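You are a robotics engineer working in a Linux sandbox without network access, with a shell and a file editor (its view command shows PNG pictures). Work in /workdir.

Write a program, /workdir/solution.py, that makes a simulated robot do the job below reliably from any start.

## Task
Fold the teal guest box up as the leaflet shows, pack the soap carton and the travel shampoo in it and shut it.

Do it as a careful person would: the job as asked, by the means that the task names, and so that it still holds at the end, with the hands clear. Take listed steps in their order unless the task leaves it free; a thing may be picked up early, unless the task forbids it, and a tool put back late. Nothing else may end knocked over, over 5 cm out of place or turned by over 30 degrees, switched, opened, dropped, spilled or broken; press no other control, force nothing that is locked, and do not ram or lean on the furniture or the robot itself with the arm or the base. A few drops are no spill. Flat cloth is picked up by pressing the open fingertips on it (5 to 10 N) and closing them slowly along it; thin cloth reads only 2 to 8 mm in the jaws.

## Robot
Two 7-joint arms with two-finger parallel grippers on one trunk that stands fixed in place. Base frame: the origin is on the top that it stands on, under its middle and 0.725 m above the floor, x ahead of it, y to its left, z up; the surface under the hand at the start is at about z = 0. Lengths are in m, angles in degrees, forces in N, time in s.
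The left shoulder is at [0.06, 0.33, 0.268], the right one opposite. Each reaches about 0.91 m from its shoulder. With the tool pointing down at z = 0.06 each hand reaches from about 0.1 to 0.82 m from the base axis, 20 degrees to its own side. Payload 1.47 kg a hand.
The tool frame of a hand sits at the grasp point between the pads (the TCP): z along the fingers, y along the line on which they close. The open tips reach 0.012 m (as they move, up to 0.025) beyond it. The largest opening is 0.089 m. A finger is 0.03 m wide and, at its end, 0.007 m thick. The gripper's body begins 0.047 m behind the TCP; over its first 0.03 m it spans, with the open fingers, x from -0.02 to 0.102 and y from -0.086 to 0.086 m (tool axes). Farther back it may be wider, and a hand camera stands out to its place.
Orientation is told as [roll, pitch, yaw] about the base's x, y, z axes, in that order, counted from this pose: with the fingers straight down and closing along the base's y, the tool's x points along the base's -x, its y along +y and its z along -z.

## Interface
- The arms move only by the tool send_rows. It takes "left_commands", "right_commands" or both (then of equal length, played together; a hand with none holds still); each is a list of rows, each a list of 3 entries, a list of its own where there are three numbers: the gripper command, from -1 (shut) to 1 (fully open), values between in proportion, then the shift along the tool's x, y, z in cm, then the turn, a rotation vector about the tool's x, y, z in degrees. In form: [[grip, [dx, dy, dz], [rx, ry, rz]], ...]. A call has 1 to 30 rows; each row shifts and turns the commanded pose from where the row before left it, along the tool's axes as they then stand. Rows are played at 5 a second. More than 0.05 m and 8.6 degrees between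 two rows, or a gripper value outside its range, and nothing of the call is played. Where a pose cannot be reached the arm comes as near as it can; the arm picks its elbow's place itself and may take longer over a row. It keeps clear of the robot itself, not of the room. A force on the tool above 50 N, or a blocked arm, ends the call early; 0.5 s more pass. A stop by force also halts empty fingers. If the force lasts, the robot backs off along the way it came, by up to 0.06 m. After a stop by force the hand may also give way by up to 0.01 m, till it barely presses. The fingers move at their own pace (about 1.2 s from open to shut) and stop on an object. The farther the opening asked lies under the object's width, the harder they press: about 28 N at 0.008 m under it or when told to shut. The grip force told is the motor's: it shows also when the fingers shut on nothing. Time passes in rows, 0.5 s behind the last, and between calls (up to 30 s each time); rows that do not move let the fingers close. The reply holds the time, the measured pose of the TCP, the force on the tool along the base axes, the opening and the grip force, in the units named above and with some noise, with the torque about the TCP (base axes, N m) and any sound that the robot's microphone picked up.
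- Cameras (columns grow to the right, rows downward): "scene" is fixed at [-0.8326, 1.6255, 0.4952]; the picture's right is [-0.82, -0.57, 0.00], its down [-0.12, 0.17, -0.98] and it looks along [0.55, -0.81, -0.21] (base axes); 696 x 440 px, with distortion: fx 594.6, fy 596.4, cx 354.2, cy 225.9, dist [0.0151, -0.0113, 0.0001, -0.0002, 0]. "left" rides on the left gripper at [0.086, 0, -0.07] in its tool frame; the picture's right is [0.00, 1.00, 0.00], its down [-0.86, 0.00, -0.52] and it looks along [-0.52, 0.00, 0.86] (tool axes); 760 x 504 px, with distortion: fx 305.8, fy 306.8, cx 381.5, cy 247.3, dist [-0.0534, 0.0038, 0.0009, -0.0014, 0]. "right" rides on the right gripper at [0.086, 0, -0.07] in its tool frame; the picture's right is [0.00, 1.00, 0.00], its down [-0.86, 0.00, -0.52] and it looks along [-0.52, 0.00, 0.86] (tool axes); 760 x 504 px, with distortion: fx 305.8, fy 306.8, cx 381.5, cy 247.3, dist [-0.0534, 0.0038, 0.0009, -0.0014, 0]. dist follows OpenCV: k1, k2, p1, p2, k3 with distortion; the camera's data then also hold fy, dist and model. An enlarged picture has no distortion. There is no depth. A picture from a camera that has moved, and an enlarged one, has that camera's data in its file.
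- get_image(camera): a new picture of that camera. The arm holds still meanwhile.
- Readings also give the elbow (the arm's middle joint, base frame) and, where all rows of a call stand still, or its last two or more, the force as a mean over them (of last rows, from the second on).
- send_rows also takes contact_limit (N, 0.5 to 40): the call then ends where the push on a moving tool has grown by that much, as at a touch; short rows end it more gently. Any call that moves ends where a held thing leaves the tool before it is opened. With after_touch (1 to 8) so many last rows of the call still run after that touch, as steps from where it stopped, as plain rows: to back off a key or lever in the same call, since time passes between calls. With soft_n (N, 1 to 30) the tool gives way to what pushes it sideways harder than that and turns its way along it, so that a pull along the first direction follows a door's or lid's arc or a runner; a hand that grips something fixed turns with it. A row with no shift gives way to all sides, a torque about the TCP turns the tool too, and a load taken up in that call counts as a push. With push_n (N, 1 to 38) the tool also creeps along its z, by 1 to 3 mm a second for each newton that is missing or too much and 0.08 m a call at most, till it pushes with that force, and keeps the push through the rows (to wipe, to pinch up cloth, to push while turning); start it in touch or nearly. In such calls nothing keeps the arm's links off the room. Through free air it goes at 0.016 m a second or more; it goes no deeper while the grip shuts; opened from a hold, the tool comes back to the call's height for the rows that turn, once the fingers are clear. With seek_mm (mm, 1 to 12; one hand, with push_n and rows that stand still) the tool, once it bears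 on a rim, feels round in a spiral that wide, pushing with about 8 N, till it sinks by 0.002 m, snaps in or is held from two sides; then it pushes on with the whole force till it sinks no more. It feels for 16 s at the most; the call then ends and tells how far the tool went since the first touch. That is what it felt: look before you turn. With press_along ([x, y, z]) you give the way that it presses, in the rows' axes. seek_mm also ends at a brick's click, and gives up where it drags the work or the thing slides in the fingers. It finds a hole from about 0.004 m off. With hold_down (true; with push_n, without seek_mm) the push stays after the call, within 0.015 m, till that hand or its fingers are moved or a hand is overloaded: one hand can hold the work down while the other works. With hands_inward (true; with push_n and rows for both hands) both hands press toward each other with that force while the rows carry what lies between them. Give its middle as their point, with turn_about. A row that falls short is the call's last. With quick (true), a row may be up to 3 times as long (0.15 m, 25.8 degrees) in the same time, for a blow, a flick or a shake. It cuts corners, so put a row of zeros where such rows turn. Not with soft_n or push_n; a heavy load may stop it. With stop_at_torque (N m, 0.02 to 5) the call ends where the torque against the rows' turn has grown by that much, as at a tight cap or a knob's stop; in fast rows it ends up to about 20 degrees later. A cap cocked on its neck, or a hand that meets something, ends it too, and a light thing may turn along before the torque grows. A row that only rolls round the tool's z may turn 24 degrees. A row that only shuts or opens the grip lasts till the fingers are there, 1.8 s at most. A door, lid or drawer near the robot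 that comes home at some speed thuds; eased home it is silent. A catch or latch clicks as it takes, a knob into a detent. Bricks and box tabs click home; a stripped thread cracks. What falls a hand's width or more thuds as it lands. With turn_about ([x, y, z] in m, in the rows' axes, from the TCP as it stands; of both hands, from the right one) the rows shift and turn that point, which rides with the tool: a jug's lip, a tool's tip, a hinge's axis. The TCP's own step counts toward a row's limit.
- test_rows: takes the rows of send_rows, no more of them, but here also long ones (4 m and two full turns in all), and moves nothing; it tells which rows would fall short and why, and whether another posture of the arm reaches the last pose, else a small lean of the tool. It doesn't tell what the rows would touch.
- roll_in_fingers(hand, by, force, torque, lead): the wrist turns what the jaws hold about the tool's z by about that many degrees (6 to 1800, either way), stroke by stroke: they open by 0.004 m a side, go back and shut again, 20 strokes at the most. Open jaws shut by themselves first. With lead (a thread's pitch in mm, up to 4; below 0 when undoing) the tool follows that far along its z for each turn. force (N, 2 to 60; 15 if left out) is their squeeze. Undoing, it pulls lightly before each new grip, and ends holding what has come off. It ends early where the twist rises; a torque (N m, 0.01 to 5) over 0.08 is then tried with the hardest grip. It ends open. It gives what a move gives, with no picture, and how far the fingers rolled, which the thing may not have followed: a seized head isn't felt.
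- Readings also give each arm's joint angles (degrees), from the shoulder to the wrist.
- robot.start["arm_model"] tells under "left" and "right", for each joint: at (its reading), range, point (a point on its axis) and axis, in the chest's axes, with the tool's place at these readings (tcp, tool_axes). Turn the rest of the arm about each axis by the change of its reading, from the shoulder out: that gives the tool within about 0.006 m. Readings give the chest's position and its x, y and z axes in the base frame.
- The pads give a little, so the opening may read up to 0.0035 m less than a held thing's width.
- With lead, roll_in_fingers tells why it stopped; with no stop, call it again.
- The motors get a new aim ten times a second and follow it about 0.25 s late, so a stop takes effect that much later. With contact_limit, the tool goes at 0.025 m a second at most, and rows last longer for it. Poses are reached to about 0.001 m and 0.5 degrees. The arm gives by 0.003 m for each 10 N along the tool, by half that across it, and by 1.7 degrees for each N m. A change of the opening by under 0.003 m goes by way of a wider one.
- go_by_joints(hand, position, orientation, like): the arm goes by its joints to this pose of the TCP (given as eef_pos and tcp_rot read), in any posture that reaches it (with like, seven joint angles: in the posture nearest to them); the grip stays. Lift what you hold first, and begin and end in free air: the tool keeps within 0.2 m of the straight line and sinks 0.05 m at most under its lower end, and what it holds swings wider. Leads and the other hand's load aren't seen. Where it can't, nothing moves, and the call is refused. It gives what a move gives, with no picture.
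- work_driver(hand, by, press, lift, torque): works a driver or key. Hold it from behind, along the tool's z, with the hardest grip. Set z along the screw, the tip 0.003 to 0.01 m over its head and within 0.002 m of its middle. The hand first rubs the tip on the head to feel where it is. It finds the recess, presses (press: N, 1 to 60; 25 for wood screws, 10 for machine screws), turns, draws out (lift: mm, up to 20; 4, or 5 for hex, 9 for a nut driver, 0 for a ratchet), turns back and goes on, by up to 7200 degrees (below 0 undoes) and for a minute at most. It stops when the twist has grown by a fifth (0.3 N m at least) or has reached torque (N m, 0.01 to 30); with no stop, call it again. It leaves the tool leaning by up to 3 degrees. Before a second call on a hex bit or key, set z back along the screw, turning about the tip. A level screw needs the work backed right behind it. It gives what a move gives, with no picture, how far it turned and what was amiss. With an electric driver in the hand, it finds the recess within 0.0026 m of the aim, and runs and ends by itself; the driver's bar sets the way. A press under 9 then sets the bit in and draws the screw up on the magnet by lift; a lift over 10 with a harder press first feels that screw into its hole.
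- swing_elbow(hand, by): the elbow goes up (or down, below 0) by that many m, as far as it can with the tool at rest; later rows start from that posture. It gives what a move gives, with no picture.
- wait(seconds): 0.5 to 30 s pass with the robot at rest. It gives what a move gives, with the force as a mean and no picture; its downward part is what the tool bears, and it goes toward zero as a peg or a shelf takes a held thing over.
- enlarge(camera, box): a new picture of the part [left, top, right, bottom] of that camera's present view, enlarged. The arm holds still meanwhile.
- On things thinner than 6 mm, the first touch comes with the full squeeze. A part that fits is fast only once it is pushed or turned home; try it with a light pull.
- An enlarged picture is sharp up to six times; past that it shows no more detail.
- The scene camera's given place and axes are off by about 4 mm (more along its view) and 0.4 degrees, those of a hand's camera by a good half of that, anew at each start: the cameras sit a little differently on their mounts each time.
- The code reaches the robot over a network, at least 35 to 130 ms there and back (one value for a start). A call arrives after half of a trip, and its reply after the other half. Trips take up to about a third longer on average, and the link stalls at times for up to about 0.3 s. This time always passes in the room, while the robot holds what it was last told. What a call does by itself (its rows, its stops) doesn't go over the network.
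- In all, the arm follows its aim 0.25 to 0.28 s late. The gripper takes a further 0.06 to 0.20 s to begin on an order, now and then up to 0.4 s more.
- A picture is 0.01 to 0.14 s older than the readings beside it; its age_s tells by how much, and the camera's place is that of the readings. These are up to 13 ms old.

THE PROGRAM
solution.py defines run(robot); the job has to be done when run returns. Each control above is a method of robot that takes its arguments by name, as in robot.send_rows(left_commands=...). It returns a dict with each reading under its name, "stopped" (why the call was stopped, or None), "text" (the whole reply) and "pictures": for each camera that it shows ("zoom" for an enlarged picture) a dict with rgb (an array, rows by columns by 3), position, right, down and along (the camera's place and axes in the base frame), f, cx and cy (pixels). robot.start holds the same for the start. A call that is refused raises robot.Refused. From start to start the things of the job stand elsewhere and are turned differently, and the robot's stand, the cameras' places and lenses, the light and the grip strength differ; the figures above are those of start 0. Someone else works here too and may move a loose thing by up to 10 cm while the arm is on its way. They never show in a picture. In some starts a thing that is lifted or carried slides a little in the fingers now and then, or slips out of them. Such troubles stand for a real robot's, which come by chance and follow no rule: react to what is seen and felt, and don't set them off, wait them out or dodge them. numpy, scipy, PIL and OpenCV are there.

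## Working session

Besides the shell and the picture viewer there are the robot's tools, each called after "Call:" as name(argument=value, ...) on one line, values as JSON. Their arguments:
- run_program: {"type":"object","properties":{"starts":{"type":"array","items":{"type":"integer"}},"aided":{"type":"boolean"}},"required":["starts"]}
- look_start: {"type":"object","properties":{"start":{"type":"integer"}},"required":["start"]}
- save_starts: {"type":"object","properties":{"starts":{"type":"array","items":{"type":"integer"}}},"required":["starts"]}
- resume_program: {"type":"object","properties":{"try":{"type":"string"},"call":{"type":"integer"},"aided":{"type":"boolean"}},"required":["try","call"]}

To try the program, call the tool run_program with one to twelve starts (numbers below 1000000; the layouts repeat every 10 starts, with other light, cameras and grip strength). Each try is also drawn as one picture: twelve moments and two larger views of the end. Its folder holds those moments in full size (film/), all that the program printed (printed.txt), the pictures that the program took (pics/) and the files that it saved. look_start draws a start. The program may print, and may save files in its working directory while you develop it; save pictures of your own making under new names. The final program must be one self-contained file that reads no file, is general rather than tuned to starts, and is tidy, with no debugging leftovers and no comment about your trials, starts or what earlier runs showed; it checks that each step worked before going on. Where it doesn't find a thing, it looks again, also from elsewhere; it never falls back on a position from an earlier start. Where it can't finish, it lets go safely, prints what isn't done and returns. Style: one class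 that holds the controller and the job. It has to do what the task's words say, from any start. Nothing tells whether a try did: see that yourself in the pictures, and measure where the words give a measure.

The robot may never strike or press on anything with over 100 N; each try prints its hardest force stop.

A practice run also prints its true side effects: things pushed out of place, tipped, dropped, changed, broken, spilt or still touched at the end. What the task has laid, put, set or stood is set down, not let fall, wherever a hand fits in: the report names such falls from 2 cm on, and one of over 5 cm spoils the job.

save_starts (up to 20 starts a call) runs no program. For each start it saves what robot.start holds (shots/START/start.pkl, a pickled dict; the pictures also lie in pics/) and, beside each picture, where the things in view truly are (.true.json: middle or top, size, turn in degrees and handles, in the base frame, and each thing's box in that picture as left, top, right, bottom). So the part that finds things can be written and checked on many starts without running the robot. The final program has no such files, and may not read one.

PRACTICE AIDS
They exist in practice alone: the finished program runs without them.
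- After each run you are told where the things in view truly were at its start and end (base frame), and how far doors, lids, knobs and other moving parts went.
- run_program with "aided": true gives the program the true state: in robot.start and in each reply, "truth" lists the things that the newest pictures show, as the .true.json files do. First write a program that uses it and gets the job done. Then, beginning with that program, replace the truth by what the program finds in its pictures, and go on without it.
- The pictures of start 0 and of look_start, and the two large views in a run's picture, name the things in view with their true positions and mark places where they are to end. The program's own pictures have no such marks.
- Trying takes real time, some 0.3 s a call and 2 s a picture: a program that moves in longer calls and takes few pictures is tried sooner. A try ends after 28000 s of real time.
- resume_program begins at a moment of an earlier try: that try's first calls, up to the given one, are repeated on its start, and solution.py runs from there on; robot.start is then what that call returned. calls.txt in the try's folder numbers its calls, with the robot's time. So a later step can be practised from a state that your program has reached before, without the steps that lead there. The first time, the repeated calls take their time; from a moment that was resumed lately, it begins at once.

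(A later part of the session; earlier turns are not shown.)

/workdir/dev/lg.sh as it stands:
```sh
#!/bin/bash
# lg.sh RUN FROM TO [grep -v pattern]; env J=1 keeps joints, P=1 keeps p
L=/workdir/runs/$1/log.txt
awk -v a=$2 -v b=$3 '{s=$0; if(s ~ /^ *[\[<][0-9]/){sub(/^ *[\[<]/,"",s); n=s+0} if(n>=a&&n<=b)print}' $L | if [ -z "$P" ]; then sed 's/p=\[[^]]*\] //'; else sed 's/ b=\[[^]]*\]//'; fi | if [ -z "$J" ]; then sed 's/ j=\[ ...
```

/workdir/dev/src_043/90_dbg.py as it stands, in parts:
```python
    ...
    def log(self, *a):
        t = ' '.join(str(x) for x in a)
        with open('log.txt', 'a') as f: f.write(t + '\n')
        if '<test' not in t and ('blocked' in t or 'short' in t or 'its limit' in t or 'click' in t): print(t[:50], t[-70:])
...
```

View /tmp/a.png

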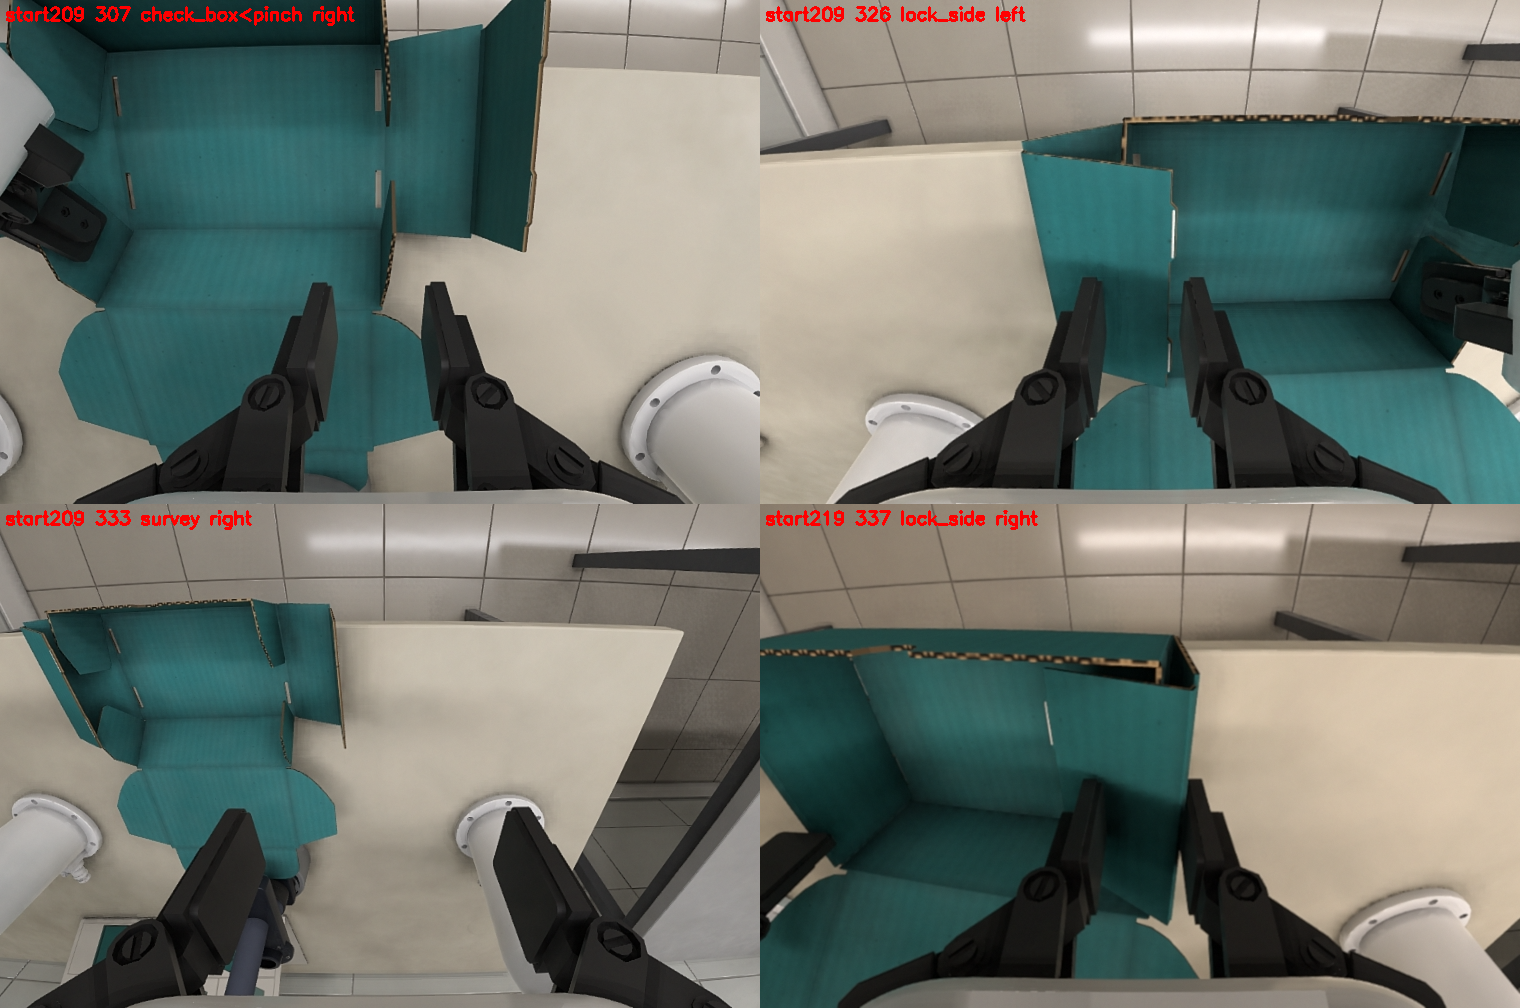

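```bash
cd /workdir; python3 - <<'EOF'
import re,glob
for f in sorted(glob.glob('runs/04[0-3]_start*/log.txt')+glob.glob('runs/039_start*/log.txt')):
    L=open(f).read().split('\n')
    out=[]
    for i,l in enumerate(L):
        if '] travel<roll_side' in l:
            nxt=[x for x in L[i+1:i+16] if re.match(r'\[\d+ \d+s\] (roll_side|stroke_down)<',x)]
            if not nxt: continue
            g=lambda x,k: re.search(k+r'=(\[[^]]*\]|[\d.]+)',x).group(1).replace(' ',' ')
            a=nxt[0]; z=nxt[-1]
            st=[x for x in L[i+1:i+24] if 'lock_side: ' in x]
            st=st[0].split('tilt=')[1] if st else ''
            s='L' if ' r p=' in a else 'R'
            st=' '.join(re.findall(s+r'(?:OW|WT|IW)=-?\d+',st))
            fy=eval(g(a,'F'))[1]*(1 if s=='R' else -1); fz=eval(g(z,'F'))[2]
            clk=any('click' in x for x in nxt); stop=any('touch' in x or 'force' in x for x in nxt)
            out.append(f"{s} w={g(a,'w')} Fo={fy:+.1f} pull={fz:.1f}{' CLK' if clk else ''}{' STOP' if stop else ''} {st}")
    print(f[5:-8],' | '.join(out))
EOF
```

```text
039_start1 R w=88.9 Fo=-0.3 pull=0.0  | L w=86.4 Fo=-2.5 pull=-0.4  | L w=86.4 Fo=-2.5 pull=-0.1 
039_start11 R w=86.3 Fo=-3.3 pull=0.8 
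039_start12 R w=88.8 Fo=+0.5 pull=0.2  | L w=89.0 Fo=-0.7 pull=1.6  | L w=89.0 Fo=-0.7 pull=-0.1 
039_start17 
039_start2 R w=88.8 Fo=+0.1 pull=2.3  | L w=88.5 Fo=+0.1 pull=24.9  | L w=88.5 Fo=+0.1 pull=12.5 
039_start22 R w=88.9 Fo=+1.2 pull=3.1 
039_start27 R w=88.6 Fo=-0.4 pull=0.6  | R w=88.6 Fo=-0.4 pull=0.5  | L w=88.7 Fo=-0.3 pull=1.2 
039_start37 R w=89.0 Fo=+0.1 pull=-0.2  | L w=88.8 Fo=-0.0 pull=0.6 
039_start4 
039_start6 L w=89.0 Fo=+0.6 pull=0.5  | R w=88.9 Fo=+0.2 pull=1.6  | R w=88.9 Fo=+0.2 pull=1.1 
039_start7 R w=88.7 Fo=+0.1 pull=1.3  | R w=88.7 Fo=+0.1 pull=0.7  | L w=88.9 Fo=+0.4 pull=1.5 
040_start1 R w=48.6 Fo=+0.5 pull=5.3 RIW=94 ROW=90 RWT=85 | L w=48.3 Fo=+0.3 pull=6.0 CLK LIW=92 LOW=90 LWT=88
040_start17 R w=47.9 Fo=+1.0 pull=2.5 RIW=102 ROW=90 RWT=78 | L w=48.1 Fo=+0.6 pull=2.5 LIW=94 LOW=90 LWT=85
040_start2 R w=48.4 Fo=+1.3 pull=5.0 CLK RIW=92 ROW=90 RWT=88 | L w=47.5 Fo=-0.3 pull=3.5 CLK LIW=93 LOW=90 LWT=88
040_start22 R w=47.5 Fo=+0.9 pull=6.3 RIW=96 ROW=90 RWT=83 | L w=47.8 Fo=+0.6 pull=5.7 LIW=93 LOW=90 LWT=86
040_start27 R w=48.1 Fo=+0.3 pull=5.0 RIW=93 ROW=90 RWT=86 | R w=48.1 Fo=+0.3 pull=5.0 RIW=93 ROW=90 RWT=86 | L w=48.0 Fo=+0.8 pull=6.6 CLK LIW=92 LOW=90 LWT=88
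040_start3 L w=47.7 Fo=+1.6 pull=5.9 LIW=96 LOW=90 LWT=83 | R w=47.8 Fo=+1.3 pull=7.7 RIW=93 ROW=90 RWT=86
040_start37 R w=47.6 Fo=+1.4 pull=4.4 RIW=96 ROW=90 RWT=84 | L w=47.5 Fo=+0.5 pull=3.3 LIW=94 LOW=90 LWT=85
040_start4 R w=58.0 Fo=+6.7 pull=-0.1 STOP RIW=77 RWT=-4 | R w=47.4 Fo=+0.1 pull=0.5 RIW=92 ROW=37 RWT=11 | R w=47.5 Fo=+1.1 pull=1.0 RIW=89 ROW=62 RWT=16 | R w=47.6 Fo=+1.1 pull=4.7 RIW=89 ROW=61 RWT=16
040_start6 L w=48.0 Fo=+1.8 pull=6.3 CLK LIW=93 LOW=90 LWT=88 | R w=47.7 Fo=+0.2 pull=2.0 RIW=92 ROW=90 RWT=87
040_start7 R w=48.6 Fo=+1.4 pull=2.3 RIW=101 ROW=90 RWT=78 | L w=47.8 Fo=+0.6 pull=4.9 CLK LIW=93 LOW=90 LWT=87
040_start9 R w=58.7 Fo=+6.1 pull=-1.1 STOP RIW=78 ROW=51 RWT=-4 | R w=47.8 Fo=+0.7 pull=4.1 RIW=86 ROW=63 RWT=18
041_start100 R w=48.2 Fo=+1.9 pull=4.7 RIW=101 ROW=90 RWT=79 | L w=48.4 Fo=+0.8 pull=5.2 CLK LIW=93 LOW=90 LWT=88
041_start101 
041_start102 R w=47.9 Fo=+0.1 pull=5.6 RIW=93 ROW=90 RWT=86 | L w=48.6 Fo=+1.0 pull=-0.5 CLK LIW=93 LOW=90 LWT=88 | L w=48.6 Fo=+1.0 pull=-0.5 CLK LIW=93 LOW=90 LWT=88
041_start103 L w=48.4 Fo=+0.7 pull=5.6 LIW=103 LOW=90 LWT=76
041_start104 R w=47.8 Fo=+1.3 pull=2.9 RIW=102 ROW=90 RWT=78 | L w=47.6 Fo=+1.3 pull=3.5 CLK LIW=92 LOW=90 LWT=87
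041_start105 L w=48.3 Fo=+0.8 pull=4.8 LIW=104 LOW=90 LWT=75 | R w=48.6 Fo=+0.8 pull=25.6 CLK RIW=92 ROW=90 RWT=87
041_start106 L w=47.6 Fo=+0.4 pull=5.3 LIW=94 LOW=90 LWT=86 | R w=47.9 Fo=+0.8 pull=7.0 RIW=93 ROW=90 RWT=86
041_start107 R w=47.3 Fo=+0.4 pull=3.0 RIW=100 ROW=90 RWT=79 | L w=48.5 Fo=-0.7 pull=5.9 CLK LIW=92 LOW=90 LWT=87
041_start108 L w=48.4 Fo=+1.2 pull=4.5 LIW=102 LOW=90 LWT=77 | R w=48.2 Fo=+1.5 pull=-1.5 CLK RIW=93 ROW=90 RWT=87 | R w=48.2 Fo=+1.5 pull=-1.5 CLK RIW=93 ROW=90 RWT=87
041_start109 
041_start117 R w=47.6 Fo=+0.5 pull=3.4 RIW=105 ROW=90 RWT=74
041_start127 R w=47.8 Fo=+1.6 pull=0.3 RIW=103 ROW=90 RWT=76 | L w=48.4 Fo=+0.8 pull=6.0 LIW=93 LOW=90 LWT=86 | L w=48.4 Fo=+0.8 pull=6.0 LIW=93 LOW=90 LWT=86
043_start200 R w=47.7 Fo=+1.3 pull=4.8 RIW=97 ROW=90 RWT=82 | L w=48.4 Fo=-0.0 pull=6.1 CLK LIW=93 LOW=90 LWT=87
043_start201 R w=48.4 Fo=+0.6 pull=5.5 RIW=94 ROW=90 RWT=85 | L w=47.6 Fo=+1.2 pull=29.9 CLK LIW=92 LOW=90 LWT=87
043_start202 R w=48.1 Fo=+0.6 pull=4.5 RIW=98 ROW=90 RWT=82 | L w=48.0 Fo=+0.6 pull=3.9 LIW=93 LOW=90 LWT=86
043_start203 L w=48.6 Fo=+0.2 pull=5.7 LIW=100 LOW=90 LWT=79 | R w=48.3 Fo=+1.3 pull=30.1 CLK RIW=92 ROW=90 RWT=87
043_start204 R w=48.5 Fo=+0.3 pull=4.0 RIW=100 ROW=90 RWT=79 | L w=47.8 Fo=+0.4 pull=7.5 CLK LIW=92 LOW=90 LWT=89
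043_start205 L w=47.9 Fo=+1.7 pull=-0.4 STOP LIW=59 LOW=49 LWT=42 | L w=48.3 Fo=+0.3 pull=5.0 CLK LIW=93 LOW=90 LWT=88 | R w=47.9 Fo=+0.9 pull=6.9 CLK RIW=93 ROW=90 RWT=88 | R w=47.9 Fo=+0.9 pull=6.9 CLK RIW=93 ROW=90 RWT=88
043_start206 L w=48.2 Fo=+0.9 pull=6.4 CLK LIW=92 LOW=90 LWT=87 | R w=47.6 Fo=+1.0 pull=30.6 CLK RIW=92 ROW=90 RWT=88
043_start207 R w=48.4 Fo=+0.3 pull=5.3 RIW=101 ROW=90 RWT=78 | L w=48.1 Fo=+0.5 pull=6.9 CLK LIW=92 LOW=90 LWT=89
043_start208 L w=47.8 Fo=+0.7 pull=5.4 LIW=106 LOW=90 LWT=74 | R w=48.4 Fo=+0.2 pull=24.6 CLK RIW=93 ROW=90 RWT=87
043_start209 R w=48.0 Fo=+1.5 pull=0.4 RIW=64 ROW=50 RWT=46 | R w=48.5 Fo=+0.2 pull=2.2 RIW=58 ROW=12 | R w=47.8 Fo=-0.3 pull=5.3 RIW=80 ROW=10
043_start211 R w=48.1 Fo=+0.1 pull=2.4 RIW=100 ROW=90 RWT=79 | L w=48.5 Fo=+0.9 pull=2.0 LIW=101 LOW=90 LWT=78 | L w=48.5 Fo=+0.9 pull=2.0 LIW=101 LOW=90 LWT=78
043_start219 R w=48.0 Fo=+0.4 pull=27.0 RIW=96 ROW=90 RWT=83 | L w=58.9 Fo=+6.3 pull=-0.5 LIW=98 LOW=82 LWT=25
```

```bash
cd /workdir; tail -5 runs/043_start219/printed.txt | cut -c1-300; cat dev/src/10_arms.py
```

```text
Looking again: the right arm finds no way.
Looking again: the right arm finds no way.
Looking again: the right arm finds no way.
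Looking again: the right arm finds no way.
Stopped: the side walls do not lock. Not done: set up and lock the walls; pack the soap and the shampoo; crease the lid's flaps; shut the lid.
class Job:
    def __init__(self, robot):
        self.robot = robot
        self.reply = robot.start
        self.arm_model = robot.start["arm_model"]
        self.chest = np.array(robot.start["chest position"])
        self.aim = {hand: self.measured(hand) for hand in HANDS}
        self.room = {hand: max(ELBOW_ROOM, SIDE[hand] * self.aim[hand].tip[1]) for hand in HANDS}
        self.work_y, self.roomy_side = 0.0, 1
        for hand in HANDS:
            self.room[hand] += max(0.0, self.crowding(hand, self.joints(hand))[0])
        self.centre, self.axes = None, None
        self.folds, self.last_seen = dict.fromkeys(BLANK, 0.0), dict.fromkeys(BLANK, 0.0)
        self.mounts = {hand: np.zeros(6) for hand in HANDS}
        self.crease_angles = {name: CREASES[kind(name)].angle for name in BLANK if kind(name) in CREASES}
        self.lost, self.unsure = {"box", *ITEMS}, True
        self.items, self.packed, self.held, self.no_good = {}, {}, None, []
        self.holder, self.clicks, self.rolled, self.locked = None, 0, {}, []
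        self.dbg_init()  #dbg

    # ------------------------------------------------------------------ readings

    def measured(self, hand, gap=None):
        gap = self.width(hand) if gap is None else gap
        axes = Rotation.from_euler("xyz", self.reply[hand + "_tcp_rot"], degrees=True).as_matrix() @ tool(-X)
        return Pose(np.array(self.reply[hand + "_eef_pos"]) + axes[:, 2] * finger_length(gap), axes, gap)

    def width(self, hand):
        return float(np.clip(self.reply[hand + "_gripper_width"], 0.0, OPEN))

    def force(self, hand):
        return np.array(self.reply[hand + "_ft_force"])

    def joints(self, hand):
        return np.array(self.reply[hand + "_joint angles"], float)

    def off_aim(self, hand):
        return np.linalg.norm(self.measured(hand, self.aim[hand].gap).tip - self.aim[hand].tip)

    def listen(self, reply):
        """Counts the clicks that a reply tells of, and passes it on."""
        self.clicks += sum(line.count("click") for line in reply["text"].splitlines() if "heard" in line)
        return reply

    def resync(self, hand):
        """After a touch the commanded pose is known only roughly, till the next move by joints."""
        self.aim[hand] = self.measured(hand, self.aim[hand].gap)

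    # ------------------------------------------------------------------ the arms' postures

    def roomy(self, hand):
        return self.room[hand] > 0.55

    def shoulder(self, hand):
        return self.chest + self.arm_model[hand]["point"][0]

    def chain(self, hand, joints):
        """TCP, tool axes, and a point and the direction of each joint's axis."""
        model = self.arm_model[hand]
        own_axes = np.array(model["axis"]) / np.linalg.norm(model["axis"], axis=1)[:, None]
        steps = Rotation.from_rotvec(own_axes * np.radians(joints - np.array(model["at"]))[:, None]).as_matrix()
        frame, origin, points, axes = np.eye(3), self.chest, [], []
        for point, axis, step in zip(np.array(model["point"]), own_axes, steps):
            points.append(origin + frame @ point)
            axes.append(frame @ axis)
            origin, frame = origin + frame @ (point - step @ point), frame @ step
        return origin + frame @ model["tcp"], frame @ np.array(model["tool_axes"]).T, np.array(points), np.array(axes)

    def crowding(self, hand, joints):
        """By how much (m) the arm reaches towards a wall, the camera pole or a joint's end."""
        tcp, _, points, axes = self.chain(hand, joints)
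        room = max(self.room[hand], SIDE[hand] * tcp[1])
        across = abs(axes[3][1])
        elbow = SIDE[hand] * points[3][1] + 0.1 * across + 0.05 * np.sqrt(1.0 - min(across, 1.0) ** 2)
        upper_arm = SIDE[hand] * (0.25 * points[1][1] + 0.75 * points[2][1]) + 0.05
        limbs = np.array([points[2], points[3], (points[3] + points[4]) / 2, points[4]]) - POLE[0]
        along = unit(POLE[1] - POLE[0])
        from_pole = np.linalg.norm(limbs - np.outer(limbs @ along, along), axis=1)
        low, high = np.array(self.arm_model[hand]["range"]).T
        ends = (np.maximum(low - joints, joints - high) + 4.0) * 0.002
        behind = -0.1 - 0.8 * max(points[3][2] - 0.35, 0.0) - points[3][0]
        line = unit(points[5] - points[1])
        sideways = unit(np.cross(Z, line)) @ unit(np.cross(np.cross(line, points[3] - points[1]), line))
        swung = 0.3 * (abs(sideways) - sind(MOST_SWING))
        folded = 0.205 - np.linalg.norm((points[6] - points[0])[:2])
        twisted = 0.0003 * (abs(joints[2]) - 90)
        return np.r_[elbow - room, upper_arm - room, behind, swung, [0.11, 0.14, 0.09, 0.09] - from_pole, folded, twisted, ends]

    def solve(self, hand, joints, pose, steps, aside=None):
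        """The posture at `pose` that takes the least motion, or has the elbow `aside` m out of the arm's plane."""
        for _ in range(steps):
            tcp, frame, points, axes = self.chain(hand, joints)
            error = np.r_[tcp_of(pose) - tcp, Rotation.from_matrix(pose.axes @ frame.T).as_rotvec()]
            jacobian = np.vstack([np.cross(axes, tcp - points).T, axes.T])
            if aside is not None:
                inward = SIDE[hand] * unit(np.cross(points[5] - points[1], Z))
                error = np.r_[error, aside - inward @ (points[3] - points[1])]
                jacobian = np.vstack([jacobian, np.cross(axes, points[3] - points) @ inward * (np.arange(7) < 3)])
            step = np.degrees(jacobian.T @ np.linalg.solve(jacobian @ jacobian.T + 1e-5 * np.eye(len(error)), error))
            joints = joints + step * min(1.0, 25 / np.abs(step).max(initial=1e-9))
        return joints

    def worst_crowding(self, hand, joints, poses):
        """The most that the arm is crowded as rows lead it through the poses."""
        worst = -1.0
        for pose in poses:
            joints = self.solve(hand, joints, pose, 2)
            worst = max(worst, self.crowding(hand, joints).max())
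        missed = np.linalg.norm(self.chain(hand, joints)[0] - tcp_of(poses[-1]))
        return worst if missed < 0.003 else worst + 1.0

    def wrist_angle(self, hand, pose):
        """The camera's bearing from the arm's own plane; the wrist cannot turn through 180 degrees."""
        upright = Rotation.align_vectors([-Z], [pose.axes[:, 2]])[0].as_matrix() @ pose.axes
        return wrap(heading(upright[:, 0]) - heading(pose.tip - self.shoulder(hand)))

    def best_posture(self, hand, poses):
        """The crowding, and an elbow-up posture at the first pose swung as far as all the poses need."""
        bearing = -SIDE[hand] * heading(poses[0].tip - self.shoulder(hand))
        seed = np.array([bearing, -10.0, 0.0, 140.0, 0.0, 50.0, SIDE[hand] * self.wrist_angle(hand, poses[0])])
        upright, found = self.solve(hand, seed, poses[0], 10, 0.0), []
        for offsets in ((0.0, 0.03, 0.06, 0.09, 0.12, 0.15, 0.18), (-0.04, -0.08, -0.12)):
            joints = upright
            for aside in offsets:
                joints = self.solve(hand, joints, poses[0], 6, aside)
                if abs(joints[2]) > 90:
                    joints = joints * [1, -1, 1, 1, 1, 1, 1] + [180, 0, 180, 0, 0, 0, 0]
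                joints[::2] = wrap(joints[::2])
                found.append((self.worst_crowding(hand, joints, poses), joints))
                if found[-1][0] < -0.005:
                    return found[-1]
        return min(found, key=lambda option: option[0])

    # ------------------------------------------------------------------ moving

    @staticmethod
    def row(last, pose):
        shift = 100 * last.axes.T @ (tcp_of(pose) - tcp_of(last))
        twist = Rotation.from_matrix(last.axes.T @ pose.axes).as_rotvec(degrees=True)
        return [float(np.clip(2 * pose.gap / OPEN - 1, -1, 1)), shift.tolist(), twist.tolist()]

    def play(self, paths, resumes=4, **options):
        """Plays {hand: [Pose, ...]}, a row for each pose. Returns why it stopped, or None.

        It goes on after a stop that is no obstacle: card leaving the fingers, or a jolt on the holding hand.
        """
        count = max(len(path) for path in paths.values())
        paths = {hand: list(path) + [path[-1]] * (count - len(path)) for hand, path in paths.items()}
        if self.holder in paths:
            self.holder = None
        for first in range(0, count, 30):
            commands = {}
            for hand, path in paths.items():
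                poses = [self.aim[hand]] + path[first:first + 30]
                commands[hand + "_commands"] = [self.row(*pair) for pair in zip(poses, poses[1:])]
                self.aim[hand] = poses[-1]
            self.reply = self.listen(self.robot.send_rows(**commands, **options))
            self.dbg_row(paths, options)  #dbg
            stopped = self.reply["stopped"]
            if not stopped:
                continue
            jolted, at_row = f"({self.holder} hand)" in stopped, re.search(r"row (\d+)", stopped)
            if resumes and at_row and (jolted or "left the tool" in stopped):
                row = first + int(at_row[1]) - 1
                self.aim.update({hand: self.measured(hand, path[row].gap) for hand, path in paths.items()})
                if jolted:
                    self.resync(self.holder)
                    self.press_on(self.holder)
                return self.play({hand: self.line(self.aim[hand], [path[row]], 0.04) + path[row + 1:]
                                  for hand, path in paths.items()}, resumes - 1, **options)
            for hand in paths:
                self.resync(hand)
            return stopped
        return None

    @staticmethod
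    def line(start, goals, speed=0.2, spin=40.0):
        """Rows along straight lines from `start` through the poses `goals`."""
        path = []
        for goal in goals:
            twist = Rotation.from_matrix(start.axes.T @ goal.axes).as_rotvec()
            angle = np.linalg.norm(twist)
            length = np.linalg.norm(goal.tip - start.tip)
            swing = length + 0.025 * angle + abs(finger_length(goal.gap) - finger_length(start.gap))
            time = max(length / speed, swing / 0.24, np.degrees(angle) / spin, abs(goal.gap - start.gap) / 0.07)
            count = max(1, int(np.ceil(time / ROW_TIME - 1e-6)))
            for share in np.arange(1, count + 1) / count:
                path.append(Pose(start.tip + (goal.tip - start.tip) * share,
                                 start.axes @ Rotation.from_rotvec(twist * share).as_matrix(),
                                 start.gap + (goal.gap - start.gap) * share))
            start = goal
        return path

    def move(self, hand, *goals, speed=0.2, spin=40.0, **options):
        return self.play({hand: self.line(self.aim[hand], goals, speed, spin)}, **options)

    def shifted(self, hand, by):
        return self.aim[hand]._replace(tip=self.aim[hand].tip + by)

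    def set_gap(self, hand, gap):
        """Opens or shuts the fingers with their tips staying at their height."""
        goal = self.aim[hand]._replace(gap=gap)
        return self.play({hand: self.line(self.aim[hand], [goal]) + [goal] * 2})

    def rise(self, hand, height):
        """Lifts the fingertips straight up to at least `height`."""
        if self.aim[hand].tip[2] < height - 0.002:
            self.move(hand, self.shifted(hand, Z * (height - self.aim[hand].tip[2])))
        self.true_up(hand)

    def true_up(self, hand):
        """In free air: takes out what touches and rows that fell short have left of an error."""
        twist = Rotation.from_matrix(self.aim[hand].axes.T @ self.measured(hand).axes).magnitude()
        if self.off_aim(hand) + 0.05 * twist > 0.0018:
            self.by_joints(hand, self.aim[hand], self.joints(hand))

    def at_arms_length(self, hand, pose, least):
        outward = (pose.tip - self.shoulder(hand)) * [1, 1, 0]
        return pose._replace(tip=pose.tip + unit(outward) * max(0.0, least - np.linalg.norm(outward)))

    def level_path(self, hand, goal):
        """Rows to `goal` that pass round the arm's own base and turn the wrist the way it can go."""
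        start, shoulder = self.aim[hand], self.shoulder(hand)
        wrist = [self.wrist_angle(hand, pose) for pose in (start, goal)]
        bearing = [heading(pose.tip - shoulder) for pose in (start, goal)]
        reach = [np.linalg.norm((pose.tip - shoulder)[:2]) for pose in (start, goal)]
        yaw = wrist[1] - wrist[0] + bearing[1] - bearing[0]
        lean = Rotation.from_matrix(start.axes.T @ turn(Z, -yaw) @ goal.axes).as_rotvec()
        stages = []
        for share in np.linspace(0, 1, 2 + int(max(abs(yaw), 3 * abs(bearing[1] - bearing[0])) / 40))[1:]:
            axes = turn(Z, yaw * share) @ start.axes @ Rotation.from_rotvec(lean * share).as_matrix()
            stage = Pose(start.tip + (goal.tip - start.tip) * share, axes, goal.gap)
            stages.append(self.at_arms_length(hand, stage, min(0.26, *reach)))
        return self.line(start._replace(gap=goal.gap), stages)

    def by_joints(self, hand, pose, posture):
        """Goes to the pose in the posture nearest to `posture`. False if the arm finds no way."""
        orientation = Rotation.from_matrix(pose.axes @ tool(-X).T).as_euler("xyz", degrees=True)
        try:
            self.reply = self.listen(self.robot.go_by_joints(hand=hand, position=tcp_of(pose).tolist(),
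                                                             orientation=orientation.tolist(), like=posture.tolist()))
        except self.robot.Refused:
            self.log('   <refused', hand, pose.tip, str(__import__('sys').exc_info()[1])[:200])  #dbg
            return False
        self.aim[hand], self.holder = pose, None if self.holder == hand else self.holder
        self.dbg_row({hand: [pose]}, {"joints": posture.round()})  #dbg
        return True

    def joint_route(self, hand, across, posture):
        """Stations on or above the rows `across`, with postures, between which the arm sags and swings out least."""
        routes, now = [], self.joints(hand)
        allowed = max(0.0, *(self.crowding(hand, joints).max() for joints in (now, posture)))
        for count, anew, reach in ((1, False, 0.265), (2, False, 0.265), (2, True, 0.265), (3, False, 0.265), (3, True, 0.265),
                                   (2, True, 0.33), (3, True, 0.33), (5, False, 0.265), (5, True, 0.265), (5, True, 0.31)):
            stations = [self.at_arms_length(hand, lifted(across[max(len(across) * k // count - 1, 0)], 0.01), reach)
                        for k in range(1, count)]
            if reach > 0.3 and any(np.linalg.norm(pose.tip - self.aim[OTHER[hand]].tip) < 0.2 for pose in stations):
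                continue
            postures = [self.best_posture(hand, [station])[1] if anew else
                        self.solve(hand, now + (posture - now) * (k + 1) / count, station, 6)
                        for k, station in enumerate(stations)] + [posture]
            passed = [first + share * (second - first) for first, second in zip([now] + postures, postures)
                      for share in (0.25, 0.5, 0.75, 1.0)]
            lowest = min(self.chain(hand, joints)[0][2] for joints in passed)
            sag = min(tcp_of(self.aim[hand])[2], tcp_of(across[-1])[2]) - lowest
            trouble = max(sag - 0.008, max(self.crowding(hand, joints).max() for joints in passed) - allowed - 0.006)
            routes.append((max(trouble, 0.0) + 0.001 * count, sag, list(zip(stations + across[-1:], postures))))
            if trouble < 0.002:
                break
        self.log('   <route', hand, [round(float(route[0]), 3) for route in routes])  #dbg
        return min(routes, key=lambda route: route[0])[1:]

    def travel(self, hand, goal, height, then=()):
        """Up to `height`, across, and down to `goal`, in a posture that also suits the poses `then`."""
        self.rise(hand, height)
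        above = goal._replace(tip=np.r_[goal.tip[:2], max(height, goal.tip[2])])
        across = self.level_path(hand, above)
        down = self.line(above, [goal]) if above.tip[2] > goal.tip[2] else []
        last = then[-1] if then else goal
        ahead = down + self.line(goal, [*then, last._replace(tip=np.r_[last.tip[:2], max(height, 0.1, last.tip[2])])])
        if self.worst_crowding(hand, self.joints(hand), across + ahead) < 0.002:
            stopped = self.play({hand: across + down})
        else:
            if abs(self.aim[hand].gap - goal.gap) > 0.001:
                self.play({hand: self.line(self.aim[hand], [self.aim[hand]._replace(gap=goal.gap)])})
            posture = self.best_posture(hand, [above] + ahead)[1]
            sag, route = self.joint_route(hand, across, posture)
            if sag > 0.02 and height < 0.15:
                return self.travel(hand, goal, height + max(sag, 0.04), then)
            arrived = [self.by_joints(hand, *station) for station in route][-1]
            if not arrived:
                detour = Pose(np.array([0.29, SIDE[hand] * 0.3, max(0.2, height)]), tool(X), goal.gap)
                self.by_joints(hand, detour, self.best_posture(hand, [detour])[1])
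                if not self.by_joints(hand, above, posture):
                    raise Failed(f"the {hand} arm finds no way")
            stopped = self.reply["stopped"] or (self.play({hand: down}) if down else None)
        if not stopped and 0.004 < self.off_aim(hand) < 0.015:
            self.true_up(hand)
        if stopped or self.off_aim(hand) > 0.006:
            self.resync(hand)
            raise Failed(f"the {hand} arm did not get where it was sent")

    def reachable(self, hand, pose):
        """Asks the robot whether some posture of the arm reaches the pose."""
        text = self.robot.test_rows(**{hand + "_commands": [self.row(self.aim[hand], pose)]})["text"]
        self.log('   <test', hand, pose.tip.round(3), text[:260])  #dbg
        return "fall short" not in text or "another posture" in text

    def park(self, hand, y=0.25):
        side = SIDE[hand]
        camera = side * Y if y < 0.3 else X
        self.travel(hand, Pose(np.array([0.29, side * y, 0.12]), tool(camera), self.aim[hand].gap), 0.1)

    def touch_down(self, hand, floor=-0.003, speed=0.015):
        """Lowers the hand gently till it touches, but no lower than `floor`. True at a touch."""
        last = self.aim[hand]
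        stopped = self.move(hand, self.shifted(hand, Z * (floor - last.tip[2])), speed=speed, contact_limit=3)
        self.aim[hand] = last._replace(tip=np.r_[last.tip[:2], self.aim[hand].tip[2]])
        return bool(stopped)

    def press_against(self, hand, direction, most, force=6.0):
        """Steps along the table till an edge pushes back with `force`. False if none does within `most`."""
        gone, table = 0.0, self.measured(hand).tip[2]
        while gone < most:
            bearing, risen = max(self.force(hand)[2], 0.0), self.measured(hand).tip[2] - table
            missing = force + np.dot(self.force(hand), direction) + 0.5 * bearing
            if missing < 0 and risen < 0.0006:
                return True
            step = np.clip(missing * 0.0004, 0.0006 * (missing > 0), 0.0025)
            sink = min(risen, 0.001) if risen >= 0.0006 else -0.0003 * max(bearing - 3.5, 0.0)
            self.play({hand: [self.shifted(hand, direction * step - Z * sink)] * 3})
            gone += max(step, 0.001)
        return missing < 2

    def hold_down(self, hand, point, axes):
        """Pins the card to the table with shut fingers; the push stays till the hand is moved."""
        low = Pose(point + Z * 0.008, axes, 0.0)
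        self.travel(hand, lifted(low, 0.082), 0.09, then=[low])
        posture = self.solve(hand, self.joints(hand), low, 6)
        if abs(posture[1]) < 15 and abs(posture[2]) > 60:       # so near the shoulder's singularity the arm trembles
            self.by_joints(hand, self.aim[hand], self.solve(hand, self.joints(hand), self.aim[hand], 8, 0.15))
        self.move(hand, low)
        self.touch_down(hand)
        self.press_on(hand)

    def press_on(self, hand):
        self.move(hand, self.shifted(hand, -Z * 0.0003 * max(12 - self.force(hand)[2], 0)), speed=0.008)
        for _ in range(3):
            if not self.play({hand: [self.aim[hand]] * 5}, push_n=18, hold_down=True):
                break
        self.resync(hand)
        self.holder = hand

    def ease(self, hand, points):
        """How far (m) points lie inside the part of the table where an upright hand works easily."""
        points = np.asarray(points)[..., :2]
        own, other = (np.linalg.norm(points - self.shoulder(h)[:2], axis=-1) for h in (hand, OTHER[hand]))
        nearest = 0.22 if self.roomy(hand) else 0.25
        return np.minimum.reduce([own - nearest, 0.6 - own, other - 0.22, np.linalg.norm(points, axis=-1) - 0.14,
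                                  points[..., 0] - 0.11, 0.33 - points[..., 0]])

    def body_clearance(self, pose):
        """How far (m) a hand stays from the arms' bases and the camera pole."""
        outline = tcp_of(pose) + HAND_OUTLINE @ pose.axes.T
        bases = [np.linalg.norm((outline - self.shoulder(hand))[:, :2], axis=1).min() - 0.065 for hand in HANDS]
        return min(*bases, np.linalg.norm(outline[:, :2] - [0.015, 0.0], axis=1).min() - 0.05)

    def make_room(self, hand, *points):
        """Parks the other hand if it is near the way of this one to the points."""
        side, other = SIDE[hand], self.aim[OTHER[hand]].tip
        farthest = max(-side * point[1] for point in points)
        if other[0] > 0.1 and -side * other[1] < min(farthest + 0.17, 0.34):
            self.park(OTHER[hand], 0.25 if farthest < 0.08 else 0.345)
```

```bash
cd /workdir; for s in 040_start4 040_start9 040_start1; do echo == $s; n=$(grep -m1 -E "\] travel<roll_side" runs/$s/log.txt | sed -E 's/^\[([0-9]+).*/\1/'); W=190 dev/lg.sh $s $((n-6)) $((n+8)); done; diff <(sed -n '/def roll_side/,/def stroke_down/p' dev/src_040/50_walls.py) <(sed -n '/def roll_side/,/def stroke_down/p' dev/src/50_walls.py)
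```

```text
== 040_start4
331 set_gap<grip_card<pinch r b=[-87.9 58.9 38.2] e=[0.2 0.6 -0.2]/0 F=[0.4,-1.2,1.1] w=1.9 
332 set_gap<let_go<raise_back l b=[88.8 59.2 38.8] e=[-0.2 0.3 0.4]/0 F=[-0.4,-0.1,0.1] w=34.5 
333 let_go<raise_back<lock_walls l b=[88.7 20.5 84.7] e=[-0.1 0.2 0.3]/0 F=[0.2,0.4,0.1] w=34.5 
334 rise<raise_back<lock_walls l b=[88.9 20.8 120.1] e=[-0.4 0.4 0.1]/0 F=[-0.5,-0.1,0.0] w=34.5 
335 raise_back<lock_walls r b=[-89.1 32.7 27.7] e=[-0.4 -0.6 -0.2]/0 F=[0.7,0.3,-0.5] w=1.9 
336 rise<travel<roll_side l b=[88.9 21.3 128.3] e=[-0.9 0.4 0.6]/0 F=[-0.2,0.4,0.2] w=34.5 
337 travel<roll_side<lock_side l b=[127.2 -0.6 44.7] e=[0.6 0.8 -3.]/0 F=[0.1,-0.1,-0.8] w=89.0 
 <338> beside: box=[0.289,0.024,0.001] yaw=90.0 tilt=0 BW=89 LBE=90 LFE=87 LIW=14 LOW=22 LWT=50 RBE=86 RFE=87 RIW=14 ROW=24 RWT=46
339 roll_side<lock_side<lock_walls l b=[79.3 0.1 63.8] e=[-0. 3.5 -2.4]/1 F=[1.6,6.7,0.0] w=58.0 O=[-1 -6 2] 
 <340> outer up: box=[0.29,0.02,0.001] yaw=89.0 tilt=0 BW=90 LBE=91 LFE=87 LIW=14 LOW=22 LWT=50 RBE=89 RFE=87 RIW=139 ROW=72 RWT=-63
341 roll_side<lock_side<lock_walls l b=[70.8 -3.6 38.9] e=[3.4 -11.8 26.9]/2 F=[0.4,-0.7,0.0] w=53.6 row 24 (left hand): touch
342 set_gap<let_go<roll_side l b=[72. -3.2 38.8] e=[-0.4 1.3 -0.2]/0 F=[0.4,1.1,-0.2] w=60.0 
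343 let_go<roll_side<lock_side l b=[74.2 -1.5 99.1] e=[-1.1 1.5 0.2]/0 F=[-0.4,0.1,0.8] w=59.5 
 <344> lock_side: box=[0.293,0.025,0.001] yaw=88.0 tilt=0 BW=89 LBE=90 LFE=87 LIW=14 LOW=22 LWT=50 RBE=87 RFE=87 RIW=77 RWT=-4
345 rise<travel<roll_side l b=[73.9 0.9 159.5] e=[0.9 2.3 0.4]/0 F=[-0.3,0.2,0.6] w=59.5 
== 040_start9
270 set_gap<let_go<raise_back l b=[89.2 60.4 38.6] e=[0.2 0.7 0.2]/0 F=[-0.6,0.1,0.1] w=34.9 
271 let_go<raise_back<lock_walls l b=[90.1 22.6 84.6] e=[-0.6 1. 0.2]/0 F=[-1.1,-0.4,0.5] w=34.9 
272 rise<raise_back<lock_walls l b=[88.5 23.5 120.6] e=[-1.5 -0.5 0.6]/0 F=[-0.2,0.4,0.0] w=34.9 
273 by_joints<true_up<rise l b=[88.8 22.1 120.5] e=[-0.1 -0.3 0.5]/0 F=[0.3,0.4,-0.2] w=34.9 
274 raise_back<lock_walls r b=[-87.3 31.2 28.3] e=[-0.4 0.8 0.4]/0 F=[-0.5,-0.6,0.5] w=1.9 
275 rise<travel<roll_side l b=[88.6 22.5 127.9] e=[-0.5 -0.5 -0.6]/0 F=[0.4,-0.1,-0.8] w=34.9 
276 travel<roll_side<lock_side l b=[126.1 -1.4 49.7] e=[1.4 -0. 1.2]/0 F=[0.6,0.0,0.2] w=88.6 
 <277> beside: box=[0.293,0.033,0.002] yaw=89.0 tilt=1 BW=88 LBE=91 LFE=86 LIW=14 LOW=24 LWT=48 RBE=87 RFE=87 RIW=14 ROW=24 RWT=44
278 roll_side<lock_side<lock_walls l b=[79.9 0.8 64.6] e=[-0.6 4.1 -1.6]/1 F=[0.9,6.1,0.5] w=58.7 O=[-1 -7 2] 
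 <279> outer up: box=[0.294,0.029,0.002] yaw=88.0 tilt=1 BW=89 LBE=92 LFE=86 LIW=14 LOW=24 LWT=48 RBE=88 RFE=88 RIW=140 ROW=72 RWT=-66
280 roll_side<lock_side<lock_walls l b=[71.4 -4.5 34.] e=[4.1 -11.2 22.]/2 F=[-0.2,-1.1,0.2] w=53.1 row 25 (left hand): touch
281 set_gap<let_go<roll_side l b=[72.1 -4.2 33.8] e=[-0.2 0.7 -0.3]/0 F=[-0.3,0.0,1.0] w=59.7 
282 let_go<roll_side<lock_side l b=[74.1 -2.3 94.6] e=[-1. 0.7 0.6]/0 F=[0.6,-0.6,-0.4] w=59.7 
 <283> lock_side: box=[0.298,0.034,0.001] yaw=87.0 tilt=1 BW=88 LBE=92 LFE=86 LIW=14 LOW=24 LWT=48 RBE=87 RFE=88 RIW=78 ROW=51 RWT=-4
284 rise<travel<roll_side l b=[70.1 1.3 147.8] e=[-0.5 -1.2 -0.3]/0 F=[0.4,0.2,0.6] w=59.7 
== 040_start1
332 set_gap<grip_card<pinch r b=[-87.3 58.9 39.2] e=[-0.9 0.2 0.8]/0 F=[0.2,-0.2,-0.3] w=2.0 
333 set_gap<let_go<raise_back l b=[89.3 58.2 39.1] e=[-0.2 -0.2 0.6]/0 F=[-0.2,-0.4,0.0] w=34.6 
334 let_go<raise_back<lock_walls l b=[89.4 20.9 85.2] e=[-1.4 -0.1 0.9]/0 F=[-0.2,0.7,0.2] w=34.6 
335 rise<raise_back<lock_walls l b=[90.3 20.3 120.3] e=[-0.8 0.8 0.3]/0 F=[-0.2,0.2,0.0] w=34.6 
336 raise_back<lock_walls r b=[-88.2 30.5 29.] e=[0.8 -0.7 1.1]/0 F=[0.5,0.0,0.9] w=2.0 
337 rise<travel<roll_side l b=[90.1 19.7 128.8] e=[-0.3 0.6 0.2]/0 F=[-0.6,-1.7,-0.4] w=34.6 
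338 travel<roll_side<lock_side l b=[126. -0. 48.9] e=[0. -0.1 0.3]/0 F=[0.3,-0.5,-1.5] w=88.9 
 <339> beside: box=[0.291,0.023,0.001] yaw=89.0 tilt=0 BW=89 LBE=90 LFE=86 LIW=14 LOW=25 LWT=49 RBE=84 RFE=86 RIW=14 ROW=24 RWT=44
340 roll_side<lock_side<lock_walls l b=[75.7 0.9 66.6] e=[-0.9 -0.1 0.3]/0 F=[0.9,0.5,0.8] w=48.6 
 <341> outer up: box=[0.291,0.023,0.001] yaw=89.0 tilt=0 BW=89 LBE=91 LFE=86 LIW=14 LOW=25 LWT=49 RBE=89 RFE=89 RIW=16 ROW=88 RWT=44
342 roll_side<lock_side<lock_walls l b=[82.8 0.9 11.7] e=[-0.9 0.3 -0.3]/0 F=[-1.4,-0.7,0.4] w=19.9 
343 roll_side<lock_side<lock_walls l b=[88.4 -0. 11.3] e=[0. 0.1 -0.7]/0 F=[-0.7,-0.5,0.4] w=6.8 
 <344> shut: box=[0.292,0.022,0.001] yaw=88.0 tilt=0 BW=89 LBE=91 LFE=86 LIW=14 LOW=25 LWT=49 RBE=90 RFE=90 RIW=104 ROW=90 RWT=76
345 roll_side<lock_side<lock_walls l b=[87.8 0.5 21.7] e=[-0.5 -0.3 -0.3]/0 F=[0.5,2.2,0.6] w=6.8 
346 roll_side<lock_side<lock_walls l b=[87.3 0.3 12.5] e=[-0.3 -0.8 2.5]/0 F=[0.1,2.2,5.3] w=6.8 
3,5c3,5
<         hand, lean, raising = HANDS[side < 0], 46, []
<         for angle in np.linspace(self.folds["outer", side] - 4, 89, 14):
<             slope, below = max(angle, 90 - lean), np.interp(angle, [25, 60], [7, 10])
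---
>         hand, lean, raising = HANDS[side < 0], 52, []
>         for angle in np.linspace(self.folds["outer", side] - 3, 89, 14):
>             slope, below = max(angle, 90 - lean), np.interp(angle, [25, 60], [6, 10])
11c11
<             (49, lean, 0.048), (49, 22, 0.044), (43, 0, 0.039), (32, 0, 0.026), (22, 0, 0.02), (12, 0, 0.02))
---
>             (49, 46, 0.048), (49, 22, 0.044), (43, 0, 0.039), (32, 0, 0.026), (22, 0, 0.02), (12, 0, 0.02))
19,27c19
<         loose, tight = self.side_grasp(side, 0.012), self.side_grasp(side, 0.0055)
<         self.move(hand, *[loose] * 3, *[tight] * 4, speed=0.03)
<         self.centre = self.centre + self.axes[:, 0] * (self.axes[:, 0] @ (self.measured(hand).tip - tight.tip))
<         self.peek('shut', hand)  #dbg
<         self.move(hand, *[loose] * 2, *[lifted(loose, 0.01)] * 2, *[lifted(tight, 0.01)] * 3, speed=0.03)
<         self.move(hand, lifted(tight, -0.002), speed=0.012)
<         self.peek('pulled', hand)  #dbg
<         self.folds.update({("outer", side): 90.0, ("rim", side): 90.0, ("inner", side): 90.0})
<         self.let_go(hand, 0.03)
---
>         self.stroke_down(side)
29,61c21
<     def press_rim(self, side):
<         """Open fingers press a side wall's tabs home; they stay there and hold the box."""
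<         hand = HANDS[side < 0]
<         above = Pose(self.at(side * 88, 0, 68), tool(side * self.axes[:, 0]), 0.06)
<         self.travel(hand, above, 0.08)
<         self.move(hand, *[lifted(above, -0.015)] * 3, speed=0.015)
<         self.peek('pressed', hand)  #dbg
< 
<     def lock_side(self, side):
<         hand = HANDS[side < 0]
<         for _ in range(2):
<             clicks = self.clicks
<             self.roll_side(side)
<             self.look(hand)
<             if self.side_angle(side) > 255:
<                 self.press_rim(side)
<                 if self.clicks > clicks:
<                     return self.locked.append(side)
<         raise Failed("the tabs of a side wall did not click home")
< 
<     def lock_walls(self):
<         if self.locked:
<             self.press_rim(self.locked[0])
<         else:
<             self.raise_back(self.roomy_side)
<             self.lock_side(self.roomy_side)
<             self.let_go(HANDS[self.roomy_side > 0])
<         self.lock_side(-self.locked[0])
<         self.play({hand: self.line(self.aim[hand], [self.shifted(hand, Z * 0.05)]) for hand in HANDS})
<         self.look(HANDS[self.roomy_side < 0])
< 
<     def set_up_walls(self):
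<         self.repeat(self.lock_walls, lambda: len(self.locked) == 2, "the side walls do not lock")
---
>     def stroke_down(self, side):
```

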